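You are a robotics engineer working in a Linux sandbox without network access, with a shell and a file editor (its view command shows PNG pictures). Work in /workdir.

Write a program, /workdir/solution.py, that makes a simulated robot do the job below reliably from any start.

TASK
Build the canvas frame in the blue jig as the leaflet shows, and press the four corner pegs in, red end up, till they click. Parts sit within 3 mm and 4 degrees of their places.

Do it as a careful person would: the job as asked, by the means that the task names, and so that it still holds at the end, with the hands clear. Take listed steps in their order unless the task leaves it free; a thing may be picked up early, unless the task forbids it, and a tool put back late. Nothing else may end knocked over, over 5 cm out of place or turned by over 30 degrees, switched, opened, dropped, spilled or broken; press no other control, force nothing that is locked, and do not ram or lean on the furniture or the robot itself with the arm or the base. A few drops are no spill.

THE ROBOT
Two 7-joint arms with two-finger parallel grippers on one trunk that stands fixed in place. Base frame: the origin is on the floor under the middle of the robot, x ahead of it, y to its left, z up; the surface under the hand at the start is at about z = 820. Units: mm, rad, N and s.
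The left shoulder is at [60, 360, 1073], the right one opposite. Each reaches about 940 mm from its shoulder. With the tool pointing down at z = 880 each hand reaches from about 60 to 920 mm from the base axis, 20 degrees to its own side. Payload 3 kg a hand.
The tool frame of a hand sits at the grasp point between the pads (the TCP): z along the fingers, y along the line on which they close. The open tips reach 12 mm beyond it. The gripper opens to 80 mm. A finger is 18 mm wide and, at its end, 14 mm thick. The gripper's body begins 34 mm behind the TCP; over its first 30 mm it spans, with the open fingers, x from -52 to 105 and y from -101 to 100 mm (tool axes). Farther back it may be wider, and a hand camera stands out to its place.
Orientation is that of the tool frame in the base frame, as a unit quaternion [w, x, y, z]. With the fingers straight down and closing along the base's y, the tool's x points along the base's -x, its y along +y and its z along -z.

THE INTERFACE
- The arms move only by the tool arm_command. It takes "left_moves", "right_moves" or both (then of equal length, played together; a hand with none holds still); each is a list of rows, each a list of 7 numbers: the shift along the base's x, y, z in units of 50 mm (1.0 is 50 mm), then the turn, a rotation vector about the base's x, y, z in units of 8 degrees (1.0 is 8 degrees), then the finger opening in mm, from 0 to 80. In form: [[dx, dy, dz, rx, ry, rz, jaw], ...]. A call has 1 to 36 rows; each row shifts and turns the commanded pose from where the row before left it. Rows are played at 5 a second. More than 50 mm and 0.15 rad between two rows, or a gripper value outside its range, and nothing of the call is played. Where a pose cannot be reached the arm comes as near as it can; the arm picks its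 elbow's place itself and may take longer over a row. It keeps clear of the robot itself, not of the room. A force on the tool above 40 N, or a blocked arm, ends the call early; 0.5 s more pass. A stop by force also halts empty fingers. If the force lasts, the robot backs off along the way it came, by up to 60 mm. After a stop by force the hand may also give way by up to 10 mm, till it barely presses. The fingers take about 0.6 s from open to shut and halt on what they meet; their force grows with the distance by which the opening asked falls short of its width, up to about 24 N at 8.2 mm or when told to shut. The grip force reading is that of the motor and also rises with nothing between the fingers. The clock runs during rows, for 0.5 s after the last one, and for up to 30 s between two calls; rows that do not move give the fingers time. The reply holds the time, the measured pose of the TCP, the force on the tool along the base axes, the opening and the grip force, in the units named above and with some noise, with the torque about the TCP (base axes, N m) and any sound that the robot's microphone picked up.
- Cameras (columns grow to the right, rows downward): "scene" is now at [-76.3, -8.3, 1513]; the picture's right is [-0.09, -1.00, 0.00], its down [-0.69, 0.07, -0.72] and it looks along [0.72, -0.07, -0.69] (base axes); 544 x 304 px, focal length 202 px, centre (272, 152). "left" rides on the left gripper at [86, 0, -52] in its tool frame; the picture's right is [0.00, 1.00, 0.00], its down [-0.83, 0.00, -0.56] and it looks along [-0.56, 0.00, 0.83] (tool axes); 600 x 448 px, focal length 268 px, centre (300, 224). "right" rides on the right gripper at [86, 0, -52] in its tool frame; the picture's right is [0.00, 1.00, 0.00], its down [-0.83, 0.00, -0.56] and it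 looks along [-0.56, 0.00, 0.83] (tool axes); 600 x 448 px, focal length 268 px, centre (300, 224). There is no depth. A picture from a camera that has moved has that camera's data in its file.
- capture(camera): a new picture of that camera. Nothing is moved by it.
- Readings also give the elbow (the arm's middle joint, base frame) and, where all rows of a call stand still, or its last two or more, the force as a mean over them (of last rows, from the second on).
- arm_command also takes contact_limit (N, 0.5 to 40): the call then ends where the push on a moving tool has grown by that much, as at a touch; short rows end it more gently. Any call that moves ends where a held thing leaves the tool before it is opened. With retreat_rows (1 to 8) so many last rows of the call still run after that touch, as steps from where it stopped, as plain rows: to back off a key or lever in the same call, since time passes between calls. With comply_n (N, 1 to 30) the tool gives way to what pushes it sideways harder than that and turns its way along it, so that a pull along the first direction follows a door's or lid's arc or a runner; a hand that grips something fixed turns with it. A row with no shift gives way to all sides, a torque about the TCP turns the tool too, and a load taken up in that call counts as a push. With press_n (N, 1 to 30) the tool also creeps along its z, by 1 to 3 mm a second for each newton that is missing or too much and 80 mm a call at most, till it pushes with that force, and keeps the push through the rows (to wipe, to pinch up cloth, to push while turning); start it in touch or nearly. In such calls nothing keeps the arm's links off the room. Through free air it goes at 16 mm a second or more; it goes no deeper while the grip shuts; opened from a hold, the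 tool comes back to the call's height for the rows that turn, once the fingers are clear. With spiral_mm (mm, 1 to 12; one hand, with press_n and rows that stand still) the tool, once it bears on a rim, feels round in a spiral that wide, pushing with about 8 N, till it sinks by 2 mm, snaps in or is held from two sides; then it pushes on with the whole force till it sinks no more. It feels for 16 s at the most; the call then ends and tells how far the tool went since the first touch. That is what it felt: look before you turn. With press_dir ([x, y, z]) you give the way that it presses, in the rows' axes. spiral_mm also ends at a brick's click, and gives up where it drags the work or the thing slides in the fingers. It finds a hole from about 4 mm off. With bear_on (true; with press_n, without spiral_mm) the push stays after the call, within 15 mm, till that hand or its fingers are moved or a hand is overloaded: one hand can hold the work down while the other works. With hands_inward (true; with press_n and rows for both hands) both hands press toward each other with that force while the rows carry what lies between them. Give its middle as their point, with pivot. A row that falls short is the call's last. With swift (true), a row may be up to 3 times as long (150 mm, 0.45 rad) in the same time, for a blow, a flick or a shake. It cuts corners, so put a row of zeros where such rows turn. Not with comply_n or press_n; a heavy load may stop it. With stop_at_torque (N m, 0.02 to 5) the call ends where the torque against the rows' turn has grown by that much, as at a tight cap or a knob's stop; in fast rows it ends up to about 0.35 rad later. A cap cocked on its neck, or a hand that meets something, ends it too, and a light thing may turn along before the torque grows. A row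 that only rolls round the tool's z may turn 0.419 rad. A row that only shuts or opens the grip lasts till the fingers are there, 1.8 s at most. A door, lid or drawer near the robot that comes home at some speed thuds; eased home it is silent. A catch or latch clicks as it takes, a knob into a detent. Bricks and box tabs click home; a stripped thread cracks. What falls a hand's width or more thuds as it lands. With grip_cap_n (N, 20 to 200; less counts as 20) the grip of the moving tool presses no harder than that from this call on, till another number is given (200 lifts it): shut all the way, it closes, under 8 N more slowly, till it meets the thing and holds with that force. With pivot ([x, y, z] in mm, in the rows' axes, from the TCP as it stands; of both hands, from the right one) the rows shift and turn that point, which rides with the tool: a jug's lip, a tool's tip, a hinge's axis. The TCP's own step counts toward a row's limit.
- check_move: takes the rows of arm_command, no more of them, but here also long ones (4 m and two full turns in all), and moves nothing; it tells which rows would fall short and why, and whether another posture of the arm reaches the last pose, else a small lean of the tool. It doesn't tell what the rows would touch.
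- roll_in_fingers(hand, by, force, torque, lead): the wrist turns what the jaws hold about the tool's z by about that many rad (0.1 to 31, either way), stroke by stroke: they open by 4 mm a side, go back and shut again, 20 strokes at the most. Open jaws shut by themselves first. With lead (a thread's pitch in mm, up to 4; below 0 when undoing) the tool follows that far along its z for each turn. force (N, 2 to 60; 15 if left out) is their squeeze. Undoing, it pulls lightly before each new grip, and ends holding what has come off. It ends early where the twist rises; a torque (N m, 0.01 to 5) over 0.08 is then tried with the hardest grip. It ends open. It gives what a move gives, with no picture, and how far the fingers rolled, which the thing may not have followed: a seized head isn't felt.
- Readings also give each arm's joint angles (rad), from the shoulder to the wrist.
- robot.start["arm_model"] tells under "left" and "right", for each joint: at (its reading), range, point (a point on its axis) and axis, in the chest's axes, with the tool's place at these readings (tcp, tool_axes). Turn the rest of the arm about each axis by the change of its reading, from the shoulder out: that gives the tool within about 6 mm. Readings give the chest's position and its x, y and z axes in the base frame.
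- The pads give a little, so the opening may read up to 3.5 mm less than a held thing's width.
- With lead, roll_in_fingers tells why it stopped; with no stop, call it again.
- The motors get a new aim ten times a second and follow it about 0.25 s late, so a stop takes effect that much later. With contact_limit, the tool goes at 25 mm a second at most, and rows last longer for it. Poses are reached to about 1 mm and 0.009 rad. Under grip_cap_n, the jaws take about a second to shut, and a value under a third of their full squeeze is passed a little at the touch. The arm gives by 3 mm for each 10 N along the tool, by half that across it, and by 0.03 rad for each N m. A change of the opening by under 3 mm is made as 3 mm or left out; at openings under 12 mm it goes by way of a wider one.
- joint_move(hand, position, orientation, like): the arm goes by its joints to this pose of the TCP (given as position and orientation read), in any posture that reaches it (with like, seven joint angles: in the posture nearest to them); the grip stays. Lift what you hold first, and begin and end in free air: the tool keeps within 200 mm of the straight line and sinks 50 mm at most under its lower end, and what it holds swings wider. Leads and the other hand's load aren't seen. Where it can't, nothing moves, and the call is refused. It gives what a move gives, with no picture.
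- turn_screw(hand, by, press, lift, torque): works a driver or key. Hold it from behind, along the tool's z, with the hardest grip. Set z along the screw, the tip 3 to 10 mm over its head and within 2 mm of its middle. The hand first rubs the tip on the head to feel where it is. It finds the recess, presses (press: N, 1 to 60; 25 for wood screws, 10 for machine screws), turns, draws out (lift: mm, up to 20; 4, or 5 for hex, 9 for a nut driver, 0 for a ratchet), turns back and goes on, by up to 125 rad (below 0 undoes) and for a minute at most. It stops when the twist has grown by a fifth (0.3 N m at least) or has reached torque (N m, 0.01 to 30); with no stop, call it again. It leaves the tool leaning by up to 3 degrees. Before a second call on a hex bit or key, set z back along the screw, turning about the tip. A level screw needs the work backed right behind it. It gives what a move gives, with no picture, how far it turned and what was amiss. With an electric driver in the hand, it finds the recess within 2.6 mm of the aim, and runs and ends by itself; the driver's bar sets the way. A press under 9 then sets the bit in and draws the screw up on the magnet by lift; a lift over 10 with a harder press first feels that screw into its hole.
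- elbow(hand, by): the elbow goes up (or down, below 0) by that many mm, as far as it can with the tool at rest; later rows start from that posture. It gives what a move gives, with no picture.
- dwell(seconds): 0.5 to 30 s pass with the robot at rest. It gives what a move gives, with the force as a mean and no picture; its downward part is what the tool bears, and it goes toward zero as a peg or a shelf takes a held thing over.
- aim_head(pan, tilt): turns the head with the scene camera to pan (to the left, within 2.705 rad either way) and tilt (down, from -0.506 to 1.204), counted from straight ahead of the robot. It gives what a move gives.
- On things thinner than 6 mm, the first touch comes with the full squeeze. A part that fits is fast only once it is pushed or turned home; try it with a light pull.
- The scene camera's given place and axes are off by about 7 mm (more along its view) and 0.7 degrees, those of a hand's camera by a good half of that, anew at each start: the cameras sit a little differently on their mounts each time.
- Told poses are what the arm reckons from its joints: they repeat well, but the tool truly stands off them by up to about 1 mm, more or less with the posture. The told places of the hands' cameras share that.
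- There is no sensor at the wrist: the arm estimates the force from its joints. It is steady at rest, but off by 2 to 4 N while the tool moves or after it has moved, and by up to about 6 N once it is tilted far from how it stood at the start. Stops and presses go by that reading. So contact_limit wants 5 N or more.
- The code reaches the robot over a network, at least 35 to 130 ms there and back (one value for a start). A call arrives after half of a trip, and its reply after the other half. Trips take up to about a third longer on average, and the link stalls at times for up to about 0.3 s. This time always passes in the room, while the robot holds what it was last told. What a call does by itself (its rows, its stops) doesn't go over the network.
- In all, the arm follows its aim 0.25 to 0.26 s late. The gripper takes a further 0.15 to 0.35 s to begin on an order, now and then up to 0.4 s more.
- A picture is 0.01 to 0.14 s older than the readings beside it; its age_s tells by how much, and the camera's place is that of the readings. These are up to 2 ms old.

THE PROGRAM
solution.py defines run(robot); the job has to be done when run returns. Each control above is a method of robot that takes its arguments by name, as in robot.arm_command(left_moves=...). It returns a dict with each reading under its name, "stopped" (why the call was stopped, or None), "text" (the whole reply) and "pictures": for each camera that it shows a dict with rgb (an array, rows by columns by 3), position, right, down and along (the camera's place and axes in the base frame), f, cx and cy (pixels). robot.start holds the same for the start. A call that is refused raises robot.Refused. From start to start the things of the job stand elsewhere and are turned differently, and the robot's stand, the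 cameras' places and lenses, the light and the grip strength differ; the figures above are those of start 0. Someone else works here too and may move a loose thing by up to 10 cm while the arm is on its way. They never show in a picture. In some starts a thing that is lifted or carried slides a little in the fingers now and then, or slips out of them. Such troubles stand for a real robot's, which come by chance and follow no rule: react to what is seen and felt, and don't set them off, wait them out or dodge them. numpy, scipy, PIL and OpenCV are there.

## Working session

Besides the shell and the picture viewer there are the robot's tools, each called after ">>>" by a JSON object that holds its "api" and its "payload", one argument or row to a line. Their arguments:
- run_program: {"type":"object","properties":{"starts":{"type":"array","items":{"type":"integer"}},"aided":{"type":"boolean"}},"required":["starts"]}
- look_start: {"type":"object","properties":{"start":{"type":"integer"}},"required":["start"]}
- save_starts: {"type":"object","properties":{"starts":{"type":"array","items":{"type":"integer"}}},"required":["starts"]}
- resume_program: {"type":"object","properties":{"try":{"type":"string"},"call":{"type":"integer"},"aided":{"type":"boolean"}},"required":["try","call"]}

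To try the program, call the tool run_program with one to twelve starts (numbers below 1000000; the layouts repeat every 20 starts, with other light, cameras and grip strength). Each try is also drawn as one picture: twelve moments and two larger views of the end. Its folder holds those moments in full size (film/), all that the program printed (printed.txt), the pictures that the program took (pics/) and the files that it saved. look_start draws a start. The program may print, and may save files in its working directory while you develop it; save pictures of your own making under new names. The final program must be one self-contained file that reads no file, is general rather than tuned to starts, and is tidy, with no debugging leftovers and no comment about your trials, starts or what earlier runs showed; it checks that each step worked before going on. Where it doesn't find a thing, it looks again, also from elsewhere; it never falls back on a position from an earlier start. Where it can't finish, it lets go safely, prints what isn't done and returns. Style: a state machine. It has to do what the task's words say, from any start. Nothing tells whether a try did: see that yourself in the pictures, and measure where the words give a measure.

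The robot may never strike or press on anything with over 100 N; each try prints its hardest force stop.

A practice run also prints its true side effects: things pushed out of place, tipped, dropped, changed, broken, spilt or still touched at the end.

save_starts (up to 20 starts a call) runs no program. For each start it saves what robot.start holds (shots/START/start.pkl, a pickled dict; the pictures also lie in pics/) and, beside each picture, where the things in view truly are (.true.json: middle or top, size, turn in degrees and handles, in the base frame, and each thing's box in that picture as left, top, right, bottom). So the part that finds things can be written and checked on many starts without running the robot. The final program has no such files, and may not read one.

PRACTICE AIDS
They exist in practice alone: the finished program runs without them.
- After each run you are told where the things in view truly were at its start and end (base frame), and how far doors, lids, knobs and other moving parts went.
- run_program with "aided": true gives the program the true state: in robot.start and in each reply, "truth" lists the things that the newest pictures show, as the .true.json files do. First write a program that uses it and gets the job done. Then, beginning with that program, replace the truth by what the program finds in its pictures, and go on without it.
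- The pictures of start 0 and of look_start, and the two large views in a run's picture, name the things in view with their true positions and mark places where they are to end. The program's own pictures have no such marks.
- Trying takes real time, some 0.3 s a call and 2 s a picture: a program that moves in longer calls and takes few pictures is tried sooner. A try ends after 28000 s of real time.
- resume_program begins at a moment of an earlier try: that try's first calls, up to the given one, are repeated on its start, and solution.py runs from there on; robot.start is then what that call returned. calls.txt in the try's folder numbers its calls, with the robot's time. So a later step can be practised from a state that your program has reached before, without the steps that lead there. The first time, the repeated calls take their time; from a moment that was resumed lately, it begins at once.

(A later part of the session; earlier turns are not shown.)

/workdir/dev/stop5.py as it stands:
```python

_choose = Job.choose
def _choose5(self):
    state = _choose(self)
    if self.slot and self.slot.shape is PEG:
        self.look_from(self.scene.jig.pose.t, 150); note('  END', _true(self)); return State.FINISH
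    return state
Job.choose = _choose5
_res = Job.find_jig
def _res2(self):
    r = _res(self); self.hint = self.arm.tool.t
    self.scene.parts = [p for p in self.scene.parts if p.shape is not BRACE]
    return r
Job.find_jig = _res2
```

```bash
cd /workdir; cat src/e_grips.py
```

```text
# ------------------------------------------------------------------- plans

MAX_LEAN = 8.0      # how far the hand leans along with a tilted part
BACK_LIMIT = 140.0  # the hand stays this near the board's middle line: things stand behind it
LANE = -10.0        # on this line along the board the hand is free to turn
ASKEW = 30.0        # how far a cross bar is turned on its way
RIGHTING = 50.0     # the angle between the fingers and a peg that is being stood up


class Grip:
    """A way to take a part: the tool's pose in the part's axes, and the jaws' opening.

    rest is how the part has to lie to be taken so. Only a part that is taken
    upright goes straight into the frame.
    """

    def __init__(self, hold, width, gap, cost, rest=UPRIGHT):
        self.hold, self.width, self.cost, self.rest = hold, width, cost, rest
        self.opening = min(80.0, width + 2 * gap)
        self.release = min(80.0, width + 10)
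        self.final = rest is UPRIGHT

    def tool_at(self, pose):
        """The tool's pose on a part, leaning with it no farther than is safe."""
        tool, up = pose @ self.hold, pose.R @ self.rest[2]
        excess = max(angle_between(up, UP) - MAX_LEAN, 0.0)
        return Pose(tool.t, turn(*unit(np.cross(up, UP)) * excess) @ tool.R)


def peg_grips():
    """Upright pegs may be taken with the fingers slanting outward, to reach farther."""
    grips = [Grip(Pose((11, 0, 6), turn(y=RIGHTING) @ turn(z=180) @ DOWN), 12.0, 6, 0, LYING)]
    styles = [(13, 0, 0), (8, 0, 0), (13, 15, 0), (13, 0, 5.5), (13, 0, -5.5)]
    for yaw, gap, (depth, slant, aside) in product(range(0, 360, 30), (6, 3), styles):
        hold = Pose((0, 0, 14 + TIP - depth), turn(z=yaw) @ turn(y=-slant) @ DOWN) @ Pose((aside, 0, 0))
        grips.append(Grip(hold, 12.0, gap, 19 - depth - gap + slant + 3 * abs(aside)))
    for yaw, aside, gap in product((0, 90, 180, 270), (0, 6, -6), (6, 3)):
        hold = Pose((8, 0, 0), turn(y=90) @ turn(z=yaw) @ DOWN) @ Pose((aside, 0, 0))
        grips.append(Grip(hold, 28.0 if yaw % 180 else 12.0, gap, 30 + abs(aside) - gap, LYING))
    return grips


def bar_grips(shape):
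    """Bars are taken across, a little toward the camera so that it sees their end.

    A long one is better taken by one of its two blocks, end to end.
    """
    grips = []
    for rest, x, yaw, gap, depth in product((UPRIGHT, ON_SIDE, UPSIDE_DOWN), span(75, 15), (0, 180),
                                            (9, 5, 2.5), (14, 6)):
        _, half_width, top = np.abs(rest) @ shape.half
        hold = Pose(R=rest.T) @ Pose((x, 0, top + TIP - depth), turn(z=yaw) @ DOWN)
        cost = abs(x - (20 if yaw else -20)) / 5 + 22 - gap - depth + 10 * (shape is LONG)
        grips.append(Grip(hold, 2 * half_width, gap, cost, rest))
    if shape is LONG:
        grips += [Grip(Pose((x, 0, 14), turn(z=yaw) @ DOWN), 73.7, 4, 0)
                  for x, yaw in product((-50.45, 50.45), (-90, 90))]
    return grips


def is_free(scene, tool, opening, ignored=None):
    """Whether the hand keeps clear of everything in this pose."""
    points = tool(hand_points(opening))
    return (scene.board.pose.local(points)[:, 0].max() < BACK_LIMIT
            and scene.gaps(points, ignored).min() > 1.5)


def has_room(scene, part, pose, tool, opening):
    """Whether the open hand fits round a part in that pose."""
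    return (Body(part.shape, pose).distance(tool(hand_points(opening))).min() > 0.5
            and is_free(scene, tool, opening, part))


def on_board(scene, points, overhang=0.0):
    return (np.abs(scene.board.pose.local(points))[..., :2] < BOARD.half[:2] + overhang).all()


def route(scene, arm, start, end):
    """Tool poses to pass through. Long ways and wide turns go along the lane."""
    way, board = end.t - start.t, scene.board.pose
    if np.linalg.norm(way[:2]) < 100 and start.angle_to(end) < 25:
        return [start, end]
    entries = []
    for pose, sign in ((start, 1), (end, -1)):
        back = max(board.local(pose.t)[0] - LANE, 0.0)
        along = sign * np.clip(way @ board.R[:, 1] / 3, -back, back)
        entries.append(pose.shifted(board.R @ (-back, along, 0)))
    return [start] + [arm.blend(*entries, share) for share in (0, 0.5, 1)] + [end]


def askew(scene, arm, way, bar):
    """The way with the hand turned between its ends, if there is room for that.

    A bar that slips out askew lands across the edges below, and can't roll off them.
    """
    turned = [Pose(pose.t, turn(z=-ASKEW * arm.outward) @ pose.R) for pose in way]
    if all(arm.can_take(pose) and is_free(scene, pose.shifted(50 * UP), 40, bar) for pose in turned):
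        return [way[0], *turned, way[-1]]
    return way


def placing(scene, shape, pose, grip):
    """Of the poses that look like this one, that which leaves the hand least turned."""
    straight = scene.board.pose.R @ DOWN
    return max(same_looking(shape, pose), key=lambda p: np.trace(straight.T @ p.R @ grip.hold.R))


def can_place(scene, arm, part, pose, grip):
    """Whether the arm can bring the part to a pose, or to just above it, and let go there."""
    pose = placing(scene, part.shape, pose, grip).shifted(2.5 * UP)
    tool = pose @ grip.hold
    return arm.can_take(tool) and has_room(scene, part, pose, tool, grip.release)


def choose_grip(scene, arms, part, goal, barred=()):
    """The best arm and grip for a part, or None.

    Best are those that also suit its goal; the first arm has a slight preference.
    """
    straight, options = Pose(R=scene.board.pose.R @ DOWN), []
    for grip in peg_grips() if part.shape.round else bar_grips(part.shape):
        tool = grip.tool_at(part.pose)
        if part.pose.R[2] @ grip.rest[2] < 0.65 or any(np.abs(tool.twist_to(b)).max() < 4 for b in barred):
            continue
        for arm in filter(lambda arm: arm.can_take(tool), arms):
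            stretch = max(arm.stretch(tool.t), arm.stretch(goal.t) * grip.final)
            cost = grip.cost + straight.angle_to(tool) / 10 + stretch / 50 + 3 * (arm is not arms[0])
            options.append((cost, arm, grip, tool))
    makeshift = None
    for _, arm, grip, tool in sorted(options, key=lambda option: option[0]):
        suits = grip.final and can_place(scene, arm, part, goal, grip)
        if (suits or not makeshift) and has_room(scene, part, part.pose, tool, grip.opening):
            if suits:
                return arm, grip
            makeshift = arm, grip
    return makeshift


def resting_place(scene, arms, arm, part, grip, goal):
    """A place to put a part down, from which it gets a step nearer to its goal; or None.

    A peg is stood on the near long bar or else laid, ready to be stood up, on
    the board. A bar that is not upright is put where it can be toppled.
    """
    board, shape = scene.board.pose, part.shape
    if shape.round:
        places = [scene.jig.pose @ Pose((-74, y, 32)) for y in (-50, 0, 50)]
        places += [board @ Pose((-55, side * y, 6 - FLOOR), LYING)
                   for side, y in product((1, -1), (260, 300))]
    else:
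        z = np.abs(grip.rest[2]) @ shape.half - FLOOR
        places = [board @ Pose((x, side * y, z), turn(z=yaw) @ grip.rest) for x, y, side, yaw
                  in product(span(75, 25), range(170, 380, 15), (1, -1), range(0, 360, 90))]
    places.sort(key=lambda place: np.linalg.norm(part.pose.twist_to(place)) + 10 * place.tilt)
    others = [body for body in scene.besides(part) if body is not scene.board]
    for place in places:
        points = place(shape.cloud)
        clear = on_board(scene, points, -5) and min(b.distance(points).min() for b in others) > 22
        onward = any(max(a.stretch(place.t), a.stretch(goal.t)) < REACH - 5 for a in arms)
        if (shape.round or clear and onward) and can_place(scene, arm, part, place, grip):
            if shape.round or place.tilt < 45 or choose_topple(scene, arms, part, place):
                return place
    return None


class Shove:
    """The shut fingers touch a thing's top in a tool pose, and go through shifts from there."""

    def __init__(self, thing, arm, tool, *shifts):
        self.thing, self.arm, self.tool = thing, arm, tool
        self.shifts = [shift - 1.5 * UP for shift in (np.zeros(3), *shifts)]

    def feasible(self, scene):
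        return all(self.arm.can_take(tool) and is_free(scene, tool, 0, self.thing)
                   for tool in map(self.tool.shifted, self.shifts))


def choose_topple(scene, arms, bar, pose):
    """A shove that tips a bar in this pose a quarter turn toward upright; or None.

    The fingers bear on its leading edge, and draw that forward and down.
    """
    if bar.shape.round or pose.tilt < 45 or np.abs(pose.R[2]).max() < 0.98:
        return None
    others, shoves = [body for body in scene.besides(bar) if body is not scene.board], []
    for way in [-pose.R[:, 2]] if pose.tilt < 135 else [pose.R[:, 1], -pose.R[:, 1]]:
        way = unit(way * (1, 1, 0))
        swept = np.vstack([pose(bar.shape.cloud) + length * way for length in (-8, 10, 28)])
        if not on_board(scene, swept, 5) or min(body.distance(swept).min() for body in others) < 3:
            continue
        ahead, top = np.abs([way, UP] @ pose.R) @ bar.shape.half
        for arm, y in product(arms, (way, -way)):
            tool = Pose(pose.t + (ahead + 8) * way + (top + TIP) * UP, np.c_[np.cross(UP, y), y, -UP])
            shoves.append(Shove(bar, arm, tool, 9 * way, 12 * way - 9 * UP, 22 * way - 4 * UP))
    shoves.sort(key=lambda shove: abs(shove.arm.heading(shove.tool)) + shove.arm.stretch(pose.t) / 5)
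    return next((shove for shove in shoves if shove.feasible(scene)), None)


def choose_drag(scene, arms, part, goal):
    """A shove that drags the part or a neighbour aside, so that the part can be gripped; or None.

    A peg rolls, so the fingers go twice as far as it should.
    """
    near = [thing for thing in scene.loose() if thing.distance(part.points()).min() < 25
            and not (thing.shape.round and thing.pose.tilt < 60)]
    for length, thing, angle in product((8, 14, 22, 35), near, (90, 270, 180, 0, 135, 225, 45, 315)):
        shift = scene.board.pose.R @ turn(z=angle) @ (length, 0, 0)
        start, points = thing.pose, thing.points()
        path = np.vstack([points + shift * share for share in (0.3, 0.6, 1.0)])
        if not on_board(scene, start.t + shift, -15) or any(
                body.distance(path).min() < min(body.distance(points).min() - 1, 3)
                for body in scene.besides(thing)):
            continue
        thing.pose = start.shifted(shift)
        helps = choose_grip(scene, arms, part, goal)
        thing.pose = start
        top = points[np.linalg.norm((points - start.t)[:, :2], axis=1) < 18, 2].max()
        lead = shift / 2 * thing.shape.round
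        offsets = sorted(grid((0, 6, -6), (0, 10, -10), (0,)), key=lambda o: np.linalg.norm(o + lead))
        for arm, offset in product(arms, offsets) if helps else ():
            tool = Pose(start.t + offset, scene.board.pose.R @ DOWN).at_height(top + TIP)
            shove = Shove(thing, arm, tool, shift * (1 + thing.shape.round))
            if shove.feasible(scene):
                return shove
    return None
```

```bash
cd /workdir; cat src/f_job.py
```

```text
# ----------------------------------------------------------- state machine

SURFACE = 820.0     # roughly the height of the table
TRAVEL = 53.0       # the lowest point of an empty hand on its way, above the jig's floor
HOVER = {LONG: 17.0, BRACE: 12.5, SHORT: 12.5, PEG: 15.0}   # a part above its seat, just clear
MAX_TRIES = 20      # steps for one slot
MAX_REGRIPS = 2     # how often a part is put back because its place in the fingers is unclear


class State(Enum):
    FIND_JIG = auto()
    CALIBRATE = auto()
    CHOOSE = auto()
    SEARCH = auto()
    APPROACH = auto()
    SHOVE = auto()
    GRASP = auto()
    LIFT = auto()
    CARRY = auto()
    REFIND_FRAME = auto()
    INSERT = auto()
    SET_DOWN = auto()
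    RELEASE = auto()
    PRESS = auto()
    RECOVER = auto()
    INSPECT = auto()
    FINISH = auto()
    END = auto()


class Dropped(Exception):
    """The part has left the fingers."""


class FrameMoved(Exception):
    """The jig, or a bar in it, is not where it was."""


class Stuck(Exception):
    """The job can't go on."""


class Job:
    """Each state is the method of its name, which returns the next state."""

    def __init__(self, robot):
        self.robot = robot
        self.arms = [Arm(robot, "left"), Arm(robot, "right")]
        self.scene = Scene()
        self.slot = None        # the slot that is being filled
        self.part = None        # the part for it,
        self.grip = None        # how that is taken,
        self.held = None        # its pose in the tool's axes while it is held,
        self.origin = None      # where it was taken from,
        self.aside = None       # and where it is put down if it can't go straight in
        self.push = None        # the shove that has to come first
        self.barred = []        # tool poses at which the fingers met something
        self.hint = None        # where a missing part was last
        self.inspected = False

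    def run(self):
        state = State.FIND_JIG
        while state is not State.END:
            try:
                state = getattr(self, state.name.lower())()
            except Dropped:
                state = State.RECOVER
            except FrameMoved:
                state = State.REFIND_FRAME
            except (Stuck, self.robot.Refused) as reason:
                print(f"Stopping: {reason}.")
                state = State.END if state is State.FINISH else State.FINISH
        undone = [slot.name for slot in self.scene.slots if not slot.done]
        print("Not done: " + ", ".join(undone) + "." if undone else "The frame is built and pegged.")

    # Moving about

    @property
    def arm(self):
        """The arm at work; the other one rests."""
        return self.arms[0]

    def use(self, arm):
        """Makes an arm the one at work, and sends the other to rest."""
        if arm is not self.arm:
            self.park()
            self.arms.reverse()

    def park(self):
        if self.scene.jig:
            self.travel(self.arm.rest, over=2 * TRAVEL)
        else:
            self.arm.move(self.arm.rest)

    def travel(self, goal, opening=None, over=TRAVEL):
        """Takes the empty hand to a pose, over everything on the board."""
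        arm, way = self.arm, []
        if np.linalg.norm((goal.t - arm.tool.t)[:2]) > 15 or arm.tool.angle_to(goal) > 20:
            for pose in route(self.scene, arm, arm.tool, goal):
                lowest = pose(hand_points(0))[:, 2].min()
                way.append(pose.shifted(max(self.scene.floor + over - lowest, 0) * UP))
        if opening is not None and opening != arm.opening:
            if way and way[0].t[2] > arm.tool.t[2] + 10:
                arm.move(way.pop(0))
            arm.opening = float(opening)
        return arm.move(*way, goal)

    def look_from(self, spot, height, yaw=0.0, pitch=0.0):
        """Takes a picture from above a spot, or from as near it as the hand may go."""
        arm, board = self.arm, self.scene.board.pose
        x, y, _ = board.local(spot)
        place = board((min(x, 40.0), y, height))
        place[:2] -= unit((place - arm.shoulder)[:2]) * max(arm.stretch(place) - REACH + 25, 0)
        self.travel(Pose(place, board.R @ turn(z=yaw * arm.outward) @ turn(y=pitch) @ DOWN), 80)
        return arm.look()

    def scan(self, spot, thorough):
        self.use(min(self.arms, key=lambda arm: arm.stretch(spot) - 60 * (arm is self.arm)))
        views = [self.look_from(spot, 150, yaw) for yaw in (-35, 0)]
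        if not all([self.scene.register(view) for view in views]):
            self.scene.refind_frame(views[-1])
        self.scene.take_stock(views, spot, thorough)

    # Working with a part in the fingers

    def holding(self):
        lost = "left the tool" in (self.arm.reading["stopped"] or "")
        return self.held is not None and not lost and self.arm.width > 0.6 * self.grip.width

    def held_pose(self):
        """Where the part in the fingers is, if it is still there."""
        if not self.holding():
            raise Dropped
        self.part.pose = self.arm.tool @ self.held
        return self.part.pose

    def bring(self, *tools, **options):
        """Moves the hand with the part in it."""
        self.arm.move(*tools, **options)
        return self.held_pose()

    def lower(self, pose, force):
        """Lowers the part toward a pose till it touches."""
        self.arm.feel(pose @ self.held.inverse(), force)
        return self.held_pose()

    def see_held(self, view):
        """Finds how the part lies in the fingers now; False if the picture doesn't tell."""
        tool, held, shape = view.tool, self.held, self.part.shape
        slide = np.maximum(4 * np.abs(tool.R[2]), (0.7, 0.4, 2.0))
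        doubt = np.array([slide, (1.0, 0.8 if shape.round else 2.5, 0.7)]) @ np.abs(held.R)
        for limits in ((0, 0, 6, 0, 3, 0), (9, 0, 9, 0, 9, 0)):
            slides = offspring(tool, twists_within(limits, (3, 1, 3, 1, 4.5, 1)))
            poses = [Pose(t, R) @ held for t, R in zip(*slides)]
            merit, seen = fits(shape, poses, [view], doubt.ravel(), tool @ held, judge=support)[0]
            if merit >= VERY_SURE:
                break
        if merit >= SURE:
            self.held = tool.inverse() @ seen.pose
        self.part.pose = tool @ self.held
        return merit >= SURE

    def sight(self):
        """Looks at the held part and the frame; gives its goal as the arm reckons places."""
        view = self.arm.look()
        self.see_held(view)
        reckoned = view.pose
        if not self.scene.register(view):
            raise FrameMoved
        goal = placing(self.scene, self.part.shape, self.scene.aim(self.slot), self.grip)
        return reckoned @ view.pose.inverse() @ goal

    def align(self):
        """Brings the held part squarely over its slot; gives its pose when seated there."""
        for _ in range(4):
            goal = self.sight()
            above = goal.shifted(HOVER[self.part.shape] * UP)
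            misses = above(self.part.shape.cloud) - self.part.points()
            if (np.abs(misses).max(0) < (0.8, 0.8, 2.0)).all():
                break
            self.bring(above @ self.held.inverse(), speed=25, contact_limit=10)
        self.bring(above.shifted(-1.5 * UP) @ self.held.inverse(), speed=25, contact_limit=10)
        return goal

    def count_try(self):
        self.slot.tries += 1
        if self.slot.tries > MAX_TRIES:
            raise Stuck(f"the {self.slot.name} would not go in")

    def lose_sight_of(self, part):
        self.hint = part.pose.t
        self.scene.forget(part)
        return State.SEARCH

    # States

    def find_jig(self):
        if self.scene.find_jig([arm.look() for arm in self.arms], SURFACE):
            return State.CALIBRATE
        for arm, (x, y) in product(self.arms[::-1], ((520, 150), (420, 300), (620, 100))):
            self.use(arm)
            arm.move(Pose((x, y * arm.outward, SURFACE + 350), DOWN))
            if self.scene.find_jig([arm.look()], SURFACE):
                return State.CALIBRATE
        raise Stuck("the jig was not found")

    def calibrate(self):
        """Looks at the jig from several sides with each hand, then at the parts on its side."""
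        scene, earlier = self.scene, []
        stations = [(-25, 135, 0, 0), (-25, 135, 45, 0), (-25, 135, -60, 0), (10, 140, 0, 25), (0, 55, 0, 0)]
        for arm in self.arms[::-1]:
            self.use(arm)
            for offset in (0, 12, -12):
                views = [self.look_from(scene.jig.pose((x + offset, offset, 0)), *rest)
                         for x, *rest in stations]
                if scene.calibrate(views, earlier):
                    break
            else:
                raise Stuck(f"the {arm.side} camera's pictures don't fit the jig")
            earlier += views
            arm.mount = Body(None, arm.mount.pose)
            self.scan(scene.board.pose((-15, 265 * arm.outward, 0)), False)
        return State.CHOOSE

    def choose(self):
        """Takes up the first step of the leaflet that is not done."""
        scene = self.scene
        for slot in scene.slots:
            slot.part = slot.part or next((p for p in scene.loose() if scene.sits_in(slot, p)), None)
            slot.done = slot.done or bool(slot.part) and not slot.shape.round
        self.slot = slot = next((slot for slot in scene.slots if not slot.done), None)
        if not slot:
            return State.FINISH if self.inspected else State.INSPECT
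        self.count_try()
        if slot.part:
            return State.PRESS
        parts = [part for part in scene.loose() if part.shape is slot.shape]
        if not parts:
            return State.SEARCH
        self.part = min(parts, key=lambda part: np.linalg.norm(part.pose.t - scene.jig.pose.t))
        return State.APPROACH

    def search(self):
        """Looks for what is missing: where it was last, then all over the board."""
        scene, hint, self.hint = self.scene, self.hint, None
        spots = [scene.board.pose((x, y, 0)) for x in (-15, -130) for y in (0, 150, -150, 290, -290)]
        if hint is not None:
            spots = [hint] + sorted(spots, key=lambda spot: np.linalg.norm(spot - hint))
        for spot in spots:
            self.scan(spot, True)
            if not scene.missing():
                break
        if not any(part.shape is self.slot.shape for part in scene.loose()):
            raise Stuck(f"no {self.slot.shape.name} was found")
        return State.CHOOSE

    def approach(self):
        """Comes down over the part, looking at it again and again."""
        scene, part, views = self.scene, self.part, []
        goal = scene.aim(self.slot)
        self.push = choose_topple(scene, self.arms, part, part.pose)
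        if self.push:
            return State.SHOVE
        for height in (75, 30, 30, 30):
            choice = choose_grip(scene, self.arms, part, goal, self.barred)
            if not choice:
                self.push, self.barred = choose_drag(scene, self.arms, part, goal), []
                return State.SHOVE if self.push else self.lose_sight_of(part)
            arm, self.grip = choice
            self.use(arm)
            before = self.grip.tool_at(part.pose)
            self.travel(before.shifted(height * UP), self.grip.opening)
            views = views[-1:] + [arm.look()]
            if not scene.follow(part, views):
                break
            tool = self.grip.tool_at(part.pose)
            if (len(views) > 1 and np.linalg.norm((tool.t - before.t)) < 2.5
                    and has_room(scene, part, part.pose, tool, self.grip.opening)):
                return State.GRASP
        return self.lose_sight_of(part)

    def shove(self):
        """Topples or drags something with the shut fingers."""
        push, arm = self.push, self.push.arm
        self.use(arm)
        self.travel(push.tool.shifted(25 * UP), 0)
        arm.feel(push.tool.shifted(-3 * UP), 6)
        arm.play([arm.tool.shifted(shift) for shift in push.shifts], 12)
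        arm.move(arm.tool.shifted(30 * UP), speed=50)
        self.scene.forget(push.thing)
        return self.lose_sight_of(self.part)

    def grasp(self):
        arm, grip, part = self.arm, self.grip, self.part
        tool = grip.tool_at(part.pose)
        arm.move(tool.shifted(20 * UP))
        arm.feel(tool, 10)
        if arm.tool.t[2] < tool.t[2] + 2.5:
            arm.set_opening(0)
            if -3.5 < arm.width - grip.width < 7:
                pitch = tool.twist_to(part.pose @ grip.hold)[4]
                self.held = Pose(R=turn(y=pitch)) @ grip.hold.inverse()
                return State.LIFT
            arm.set_opening(grip.opening)
        self.barred.append(tool)
        return self.lose_sight_of(part)

    def lift(self):
        """Lifts the part, and checks by sight how it is held."""
        arm, grip = self.arm, self.grip
        self.origin = self.aside = self.held_pose()
        self.bring(arm.tool.shifted(22 * UP), speed=50)
        if not self.see_held(arm.look()) and grip.final and self.slot.regrips < MAX_REGRIPS:
            self.slot.regrips += 1
            return State.SET_DOWN
        grip.hold = self.held.inverse()
        grip.final = grip.final and arm.width < grip.width + 1
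        return State.CARRY

    def carry(self):
        """Takes the part, low and slowly, to its slot or to a place where it is regripped."""
        scene, arm, grip, part = self.scene, self.arm, self.grip, self.part
        goal, self.aside = scene.aim(self.slot), None
        if not (grip.final and can_place(scene, arm, part, goal, grip)):
            place = resting_place(scene, self.arms, arm, part, grip, goal) or self.origin
            goal = self.aside = placing(scene, part.shape, place, grip)
        way = route(scene, arm, arm.tool, placing(scene, part.shape, goal, grip) @ grip.hold)
        if part.shape in (BRACE, SHORT) and len(way) > 2:
            way = askew(scene, arm, way, part)
        path = [arm.blend(a, b, share) for a, b in zip(way, way[1:]) for share in np.linspace(0, 1, 12)]
        load = np.vstack([self.held(part.shape.cloud), hand_points(arm.width)])
        points = np.vstack([pose.at_height(0)(load) for pose in path])
        for height in arm.tool.t[2] + np.arange(0, 100, 4):
            if scene.gaps(points + height * UP, part).min() > 9:
                break
        self.bring(*[pose.at_height(height) for pose in way], speed=60 if part.shape.round else 100)
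        return State.INSERT if self.aside is None else State.SET_DOWN

    def refind_frame(self):
        """Takes the part higher, to see where the frame is now."""
        self.count_try()
        self.bring(self.arm.tool.at_height(self.scene.floor + 130), speed=80)
        self.scene.refind_frame(self.arm.look())
        if all(slot.done for slot in self.scene.slots[:self.scene.slots.index(self.slot)]):
            return State.CARRY
        raise Stuck("the frame has come apart")

    def insert(self):
        """Lowers the part into its slot, feeling round for that if it bears on a rim."""
        arm, shape = self.arm, self.part.shape
        for _ in range(4):
            goal = self.align()
            depth = goal.t[2] + (4.5 if shape.round else 2.0)
            if self.lower(goal.shifted(-3 * UP), 8).t[2] > depth:
                arm.play(press_n=9, spiral_mm=3, press_dir=[0, 0, -1])
            if self.held_pose().t[2] <= depth:
                break
            seen = self.see_held(arm.look())
            if self.part.pose.t[2] <= depth or shape.round and not seen:
                break
            self.bring(goal.shifted((HOVER[shape] + 2) * UP) @ self.held.inverse(), speed=50)
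        else:
            self.aside = goal
            return State.SET_DOWN
        if shape is LONG:
            outward = self.scene.jig.pose.R[:, 0] * np.sign(self.slot.pose.t[0])
            arm.play([arm.tool.shifted(1.5 * outward)], 10)
        return State.RELEASE

    def set_down(self):
        """Puts the part down outside its slot."""
        self.see_held(self.arm.look())
        for _ in range(2):
            if self.lower(self.aside.shifted(-2.5 * UP), 8).t[2] < self.aside.t[2] + 1.5:
                break
        return State.RELEASE

    def release(self):
        """Lets go, and looks at where the part has come to lie."""
        scene, arm, part = self.scene, self.arm, self.part
        part.pose, self.held, self.barred = arm.tool @ self.held, None, []
        arm.set_opening(self.grip.release)
        arm.move(arm.tool.shifted(45 * UP))
        view = arm.look()
        scene.register(view)
        scene.settle(part)
        doubt = (1, 1, 4, 3, 3, 1) if part.shape.round else (2, 2, 2, 3, 3, 2)
        return State.CHOOSE if scene.follow(part, [view], doubt) else self.lose_sight_of(part)

    def press(self):
        """Presses a peg home with the tips of the shut fingers."""
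        scene, slot = self.scene, self.slot
        peg, home = slot.part, scene.aim(slot).shifted(-PROUD * UP)
        if self.arm.stretch(home.t) > REACH:
            self.use(self.arms[1])
        arm, lever = self.arm, (PEG.half[2] + TIP) * UP
        above = Pose(peg.pose.t + lever + 8 * UP, scene.board.pose.R @ DOWN)
        self.travel(above.shifted(12 * UP), 0)
        arm.move(above)
        for force in (22, 32):
            arm.feel(above.at_height(home.t[2] - 6).shifted(lever), force)
            depth = arm.tool.t[2] - lever[2] - home.t[2]
            clicked = "snap" in arm.reading["text"]
            arm.move(above)
            if clicked:
                break
        slot.done = clicked or abs(depth) < 2
        peg.pose = home.shifted(max(depth, 0) * UP)
        return State.CHOOSE if slot.done else self.lose_sight_of(peg)

    def recover(self):
        """Waits for a part that has slipped out to come to rest."""
        self.part.pose, self.held = self.arm.tool @ self.held, None
        self.arm.wait(1.0)
        self.arm.move(self.arm.tool.shifted(40 * UP))
        return self.lose_sight_of(self.part)

    def inspect(self):
        """Looks the finished frame over; a peg that isn't seen to be home is pressed again."""
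        scene, self.inspected = self.scene, True
        for x in (-40, 40):
            view = self.look_from(scene.jig.pose((x, 0, 0)), 120)
            if not scene.register(view):
                scene.refind_frame(view)
            for slot in scene.slots:
                if slot.shape.round and slot.part and slot.pose.t[0] * x > 0:
                    seen = scene.follow(slot.part, [view], (0.5, 0.5, 3, 1, 1, 1))
                    slot.done = seen and scene.misfit(slot, slot.part)[0][2] < 3
        return State.CHOOSE

    def finish(self):
        """Lets go of anything held, and takes the hands away."""
        if self.holding():
            self.arm.feel(self.arm.tool.shifted(-150 * UP), 6)
            self.arm.set_opening(self.grip.release)
        self.park()
        self.arms.reverse()
        self.park()
        return State.END


def run(robot):
    Job(robot).run()
```

```bash
cd /workdir; cat dev/mk.sh; cat dev/brief.sh; dev/mk.sh dev/_r12.py dev/stop5.py; sed -n 178,255p src/a_geometry.py
```

```text
#!/bin/bash
cd /workdir
if [ "$1" = final ]; then cat src/*.py > solution.py; else cat src/*.py dev/debug.py dev/debug2.py "$@" > solution.py; fi
python3 -m py_compile solution.py && (python3 -m pyflakes solution.py 2>/dev/null | grep -v redefinition | head)
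#!/bin/bash
# the unusual events of a run
for d in "$@"; do echo "== $d"; grep -E "CHAOS|RECOVER|discover True|nothing more True \['|follow False|held False|shoved|SET_DOWN|REFIND|refound|PRINT|WALL|Traceback|Error|pressed False|grip (SEARCH|LIFT.*(up [01]|lean ([2-9]|1[0-9])))|passed its limit|END|Refused|thud|calib False" $d/out.txt | cut -c1-${W:-170}; done
    half = [(57.5, -9), (57.5, 0), (90, 0), (90, 9)]
    return bar_shape(
        name, half_width, half + [(-x, z) for x, z in half[::-1]],
        slabs=[((-90, 90), (0, 9)), ((-57.5, 57.5), (-9, 9))],
        tops=[((-90, 90), 9)], holes=holes)


def peg_shape():
    """A peg along z, with the red end at the top."""
    sides = [line((0, y, -10), (0, y, 11.5), 2.0) for y in (-6, 6)]
    bulk = [box((-3.5, 3.5), (-6, 6), (-14, 14)), box((-6, 6), (-3.5, 3.5), (-10, 10))]
    return Shape("peg", bulk, sides + [arc(0, 14, 4.8, 16), arc(0, -14, 4.2, 12)])


def jig_shape():
    """The jig, from the middle of its floor; the long bars lie along its y."""
    plate = ((-102, 102), (-132, 132))
    boxes = [box(*plate, (-FLOOR, 0))]
    edges = [rectangle(*plate, 0), rectangle(*plate, -FLOOR)]
    stops = [((55, 100), (120.6, 130.3), 13.0, 2.5), ((90.6, 100), (85, 120.5), 8.3, 2.5),
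             ((50.5, 57.3), (50.5, 70), 6.3, 1.6)]
    for sx, sy, (x, y, top, bevel) in product((1, -1), (1, -1), stops):
        x, y, inset = sx * np.array(x), sy * np.array(y), np.array([bevel, -bevel])
        boxes.append(box(x, y, (0, top)))
        edges += [rectangle(x, y, 0), rectangle(x, y, top - 2.8),
                  rectangle(x + sx * inset, y + sy * inset, top)]
    return Shape("jig", boxes, edges, [rectangle(*plate, -1.0, 14.0)], (-0.6, 0.0, 0.6))


def slab_shape(name, half_x, half_y, z):
    top = ((-half_x, half_x), (-half_y, half_y))
    edges = [rectangle(*top, z[1]), rectangle(*top, z[1] - 9)]
    return Shape(name, [box(*top, z)], edges, edges)


FLOOR = 6.0          # the jig's floor above the board
TABLE = 32.0         # and above the table
BOARD = slab_shape("board", 112, 400, (-TABLE, -FLOOR))
RACK = slab_shape("peg rack", 14, 102, (-FLOOR, 9 - FLOOR))
LONG, PEG, JIG = long_bar_shape(), peg_shape(), jig_shape()
SHORT = cross_bar_shape("short bar", 16.0, [(74, 9), (-74, 9)])
BRACE = cross_bar_shape("cross brace", 13.0, [])


class Body:
    """A pose that is being estimated, with the shape of the thing if it is one.

    prior is where it was thought to be, and doubt says by how much that may be
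    off, along and about its own axes.
    """

    def __init__(self, shape, pose, doubt=None):
        self.shape = shape
        self.expect(pose, doubt)

    def expect(self, pose, doubt):
        self.pose = self.prior = pose
        self.doubt = None if doubt is None else np.array(doubt, float)

    def points(self):
        return self.pose(self.shape.cloud)

    def distance(self, points):
        """How far points lie outside the body; below zero inside it."""
        local = self.pose.local(points)[:, None]
        outside = np.maximum(self.shape.boxes[:, 0] - local, local - self.shape.boxes[:, 1])
        gap = np.linalg.norm(np.maximum(outside, 0), axis=2) + np.minimum(outside.max(2), 0)
        return gap.min(1)

    def hides(self, points, eye):
        """Which points the body hides from the eye."""
        local = self.pose.local(points)[:, None]
        ray = self.pose.local(eye) - local
        ray[np.abs(ray) < 1e-6] = 1e-6
        a = (self.shape.boxes[:, 0] + 0.4 - local) / ray
        b = (self.shape.boxes[:, 1] - 0.4 - local) / ray
        enter, leave = np.minimum(a, b).max(2), np.maximum(a, b).min(2)
        return (np.maximum(enter, 0) < np.minimum(leave, 1)).any(1)
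```

>>> {"api": "resume_program", "payload": {
  "try": "011_start12",
  "call": 116,
  "aided": true
}}

```text
start 12: the program ran to its end; ended at 395 s after 123 calls; force stops 0; side effects: none; picture: runs/023_start12/film.png
truly, at the start (base frame, mm): squaring jig middle [671.0, 0.0, 855.0], turned -90.0 degrees; long frame bar middle [593.0, 268.0, 855.0], turned -90.0 degrees; short frame bar middle [671.0, -190.0, 855.0], turned 0.0 degrees; long frame bar middle [668.0, 268.0, 855.0], turned -90.0 degrees; short frame bar middle [671.0, -340.0, 855.0], turned 0.0 degrees; cross brace middle [671.0, -265.0, 855.0], turned 0.0 degrees; corner peg middle [751.0, 345.0, 860.0], turned -90.0 degrees; corner peg middle [751.0, 293.0, 860.0], turned -90.0 degrees; corner peg middle [751.0, 241.0, 860.0], turned -90.0 degrees; corner peg middle [751.0, 189.0, 860.0], turned -90.0 degrees; sponge middle [623.0, -475.0, 838.0]; tube cap middle [588.0, 421.0, 841.0], turned 91.0 degrees; tube cap middle [636.0, 421.0, 841.0], turned 91.0 degrees; frame parts board middle [671.0, 0.0, 837.0], turned -90.0 degrees; tube cap middle [684.0, 421.0, 841.0], turned 91.0 degrees; paint tube middle [588.0, 492.0, 831.0], turned 91.0 degrees
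truly, at the end (base frame, mm): squaring jig middle [671.0, 0.0, 855.0], turned -90.0 degrees; long frame bar middle [597.0, 1.0, 861.0], turned -90.0 degrees; short frame bar middle [672.0, 104.0, 861.0], turned 0.0 degrees; long frame bar middle [745.0, 0.0, 861.0], turned -90.0 degrees; short frame bar middle [671.0, -104.0, 861.0], turned 0.0 degrees; cross brace middle [671.0, 0.0, 861.0], turned 0.0 degrees; corner peg middle [751.0, 345.0, 860.0], turned -90.0 degrees; corner peg middle [751.0, 293.0, 860.0], turned -90.0 degrees; corner peg middle [751.0, 241.0, 860.0], turned -90.0 degrees; corner peg middle [751.0, 189.0, 860.0], turned -90.0 degrees; tube cap middle [588.0, 421.0, 841.0], turned 91.0 degrees; paint tube middle [588.0, 492.0, 831.0], turned 91.0 degrees; sponge middle [623.0, -475.0, 838.0]; tube cap middle [636.0, 421.0, 841.0], turned 91.0 degrees; paint tube middle [636.0, 492.0, 831.0], turned 91.0 degrees; paint rag middle [621.0, -598.0, 821.0], its own corners [[553.0, -524.0, 821.0], [549.0, -662.0, 821.0], [687.0, -670.0, 821.0], [690.0, -532.0, 821.0]], 100% lying open
truly, parts that move: studio bench spare tubes drawer slides from 0 (shut) to 523 (open) mm: 0 at the start, 0 to 0 on the way, 0 at the end; hair dryer power switch turns from 0 (shut) to 50 (open) degrees: -0 at the start, -0 to -0 on the way, -0 at the end
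Not done: far right peg, near right peg, far left peg, near left peg.
```

```bash
cd /workdir; dev/brief.sh runs/023_*; awk 'length>100{print FILENAME":"FNR": "$0}' src/*.py; cat dev/ed.py; sed -n 1,200p dev/debug.py
```

```text
== runs/023_start12
[168]   discover True cross [  -1.1 -225.7    7.4] y77.2 t90.0 m0.80 | cr[   0 -225    8]y0t90
[190]   grip LIFT [-15.  19.   0.] up 1 w 18.000000000000007 17.0 yaw 0 lean 0
[194] SET_DOWN cross brace r #17 pic5
[211]   shoved 4 cross [  -1.  -260.2    8.1] y122.2 t90.4 [ 0.1 22.  -5.5] at [  -0.9 -243.1   34.1]
[217]   discover True cross [  -1.9 -260.9    3.6] y-0.3 t0.3 m0.92 | cr[  -1 -260    4]y0t0
[305] RECOVER right short bar r #78 pic24
[312]   discover True short [  -5.8 -166.2    7.7] y25.4 t4.4 m0.91 | sh[  -5 -166    8]y26t4
[335]   grip LIFT [-15.   0.   7.] up 2 w 32.0 31.4 yaw 25 lean 5
[341] RECOVER right short bar r #94 pic29
[347]   discover True short [  -6.6 -125.6   10.9] y40.7 t8.6 m0.86 | sh[  -6 -125   12]y40t8
[370]   grip LIFT [-15.   0.   7.] up 2 w 32.0 31.4 yaw 41 lean 8
[390]   END lo[-74   1  10]y-90t0 sh[  1 104  10]y0t0 lo[74  0 10]y-90t0 sh[   0 -104   10]y0t0 cr[ 0  0 10]y0t0 pe[ 80 345   9]y-90t0 pe[ 80 293   9]y-90t0 pe[ 80 241   
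[395] PRINT Not done: far right peg, near right peg, far left peg, near left peg.
[395] WALL 00:16:55 388 cpu 72 {'capture': 38, 'arm_command': 280, 'dwell': 3}
src/a_geometry.py:173:         tops=[((s * a, s * b), z) for s in (1, -1) for a, b, z in ((13.6, 87.3, 9), (87.3, 120, 0))],
src/d_scene.py:66:     """Likely poses with the same long edges as the best fits of a bar: slid along or rolled over."""
src/d_scene.py:73:         poses += sorted(trials, key=lambda pose: -support(Body(bar.shape, pose), views, screens))[:4]
src/d_scene.py:94:         self.slots = [Slot("far long bar", LONG, 74, 0, 90), Slot("near long bar", LONG, -74, 0, 90),
src/d_scene.py:96:                       Slot("left short bar", SHORT, 0, 104), Slot("right short bar", SHORT, 0, -104),
src/d_scene.py:135:             seeds = level_seeds(view.tool.t, (240, 400), 8, surface + np.array([20, 40]), span(44, 4))
src/d_scene.py:213:         doubt = (np.reshape(doubt, (2, 3)) @ np.abs(part.pose.R)).ravel() * (1 + lying * np.repeat((0, 1), 3))
src/d_scene.py:237:         if body.shape.round and any(np.linalg.norm(p.pose.t - body.pose.t) < 10 for p in self.parts):
src/d_scene.py:257:         scatter = (3, 3, 1, 0, 0, 2) if not thorough else (3, 3, 3, 4, 3, 3) if tilt else (3, 3, 4, 10, 4, 2)
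src/d_scene.py:261:         """Looks round a spot for missing parts, if thorough for tilted ones too; True if it found any.
src/d_scene.py:276:         for merit, body in sorted(found, key=lambda fit: 0.06 * (10 < fit[1].pose.tilt % 90 < 80) - fit[0]):
src/d_scene.py:295:             self.rack = Body(RACK, Pose(np.median(pegs, axis=0), self.board.pose.R).at_height(self.floor))
src/d_scene.py:330:         return Pose((middle[0], middle[1], pose.t[2]), turn(z=np.degrees(np.arctan2(way[1], way[0]))))
src/e_grips.py:37:         hold = Pose((0, 0, 14 + TIP - depth), turn(z=yaw) @ turn(y=-slant) @ DOWN) @ Pose((aside, 0, 0))
src/e_grips.py:99:     if all(arm.can_take(pose) and is_free(scene, pose.shifted(50 * UP), 40, bar) for pose in turned):
src/e_grips.py:125:         if part.pose.R[2] @ grip.rest[2] < 0.65 or any(np.abs(tool.twist_to(b)).max() < 4 for b in barred):
src/e_grips.py:129:             cost = grip.cost + straight.angle_to(tool) / 10 + stretch / 50 + 3 * (arm is not arms[0])
src/e_grips.py:195:             tool = Pose(pose.t + (ahead + 8) * way + (top + TIP) * UP, np.c_[np.cross(UP, y), y, -UP])
src/e_grips.py:197:     shoves.sort(key=lambda shove: abs(shove.arm.heading(shove.tool)) + shove.arm.stretch(pose.t) / 5)
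src/e_grips.py:208:     for length, thing, angle in product((8, 14, 22, 35), near, (90, 270, 180, 0, 135, 225, 45, 315)):
src/e_grips.py:221:         offsets = sorted(grid((0, 6, -6), (0, 10, -10), (0,)), key=lambda o: np.linalg.norm(o + lead))
src/f_job.py:76:         print("Not done: " + ", ".join(undone) + "." if undone else "The frame is built and pegged.")
src/f_job.py:212:         stations = [(-25, 135, 0, 0), (-25, 135, 45, 0), (-25, 135, -60, 0), (10, 140, 0, 25), (0, 55, 0, 0)]
src/f_job.py:231:             slot.part = slot.part or next((p for p in scene.loose() if scene.sits_in(slot, p)), None)
src/f_job.py:248:         spots = [scene.board.pose((x, y, 0)) for x in (-15, -130) for y in (0, 150, -150, 290, -290)]
src/f_job.py:332:         path = [arm.blend(a, b, share) for a, b in zip(way, way[1:]) for share in np.linspace(0, 1, 12)]
def sub(path, old, new):
    path={'a':'a_geometry','b':'b_vision','c':'c_arm','d':'d_scene','e':'e_grips','f':'f_job'}.get(path,path)
    if '/' not in path: path='/workdir/src/'+path+'.py'
    s=open(path).read(); assert s.count(old)==1,(path,old[:60],s.count(old)); open(path,'w').write(s.replace(old,new))


# ======== development only
import pickle, time as _time
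np.set_printoptions(suppress=True, linewidth=200, precision=1)
_OUT = open('out.txt', 'w'); _LOG = []; _NOW = {'t': 0, 'truth': []}
def note(*a): _OUT.write(f"[{_NOW['t']:.0f}] " + ' '.join(map(str, a)) + '\n'); _OUT.flush()
_WALL = {}; _T0 = _time.time()
class _Spy:
    def __init__(s, robot): s.r = robot; s.start = robot.start; s.Refused = robot.Refused; s.n = 0
    def __getattr__(s, name):
        def call(**kw):
            t0 = _time.time(); r = getattr(s.r, name)(**kw); s.n += 1; _WALL[name] = _WALL.get(name, 0) + _time.time() - t0
            _NOW['t'] = r.get('time', _NOW['t']); _NOW['truth'] = r.get('truth', _NOW['truth']); _NOW['n'] = s.n
            if name == 'capture': _NOW['pic'] = r['pictures'][kw['camera']]
            else:
                extra = [l[:70] for l in r['text'].split('\n') if not l.startswith(('left', 'right', 'chest', 'time', 'head pan', 'stops so far', 'stopped: the force on the tool changed', 'force, mean'))]
                extra = [l for l in extra if 'changed by as m' not in l]
                if extra: note('   call', s.n, *extra)
            return r
        return call
_look = Arm.look
def _spy_look(self):
    v = _look(self); v.index = len(_LOG)
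    _LOG.append(dict(hand=self.side, pic=_NOW['pic'], tool=(v.tool.t, v.tool.R), opening=v.opening, truth=_NOW['truth'], t=_NOW['t'], call=_NOW['n'], tag=_NOW.get('state', ''), mount=(self.mount.pose.t, self.mount.pose.R)))
    return v
Arm.look = _spy_look
def _save(): note('WALL', _time.strftime('%H:%M:%S', _time.gmtime(_T0)), round(_time.time() - _T0), 'cpu', round(_time.process_time()), {k: round(v) for k, v in _WALL.items()}); pickle.dump(_LOG, open('log.pkl', 'wb'))
```

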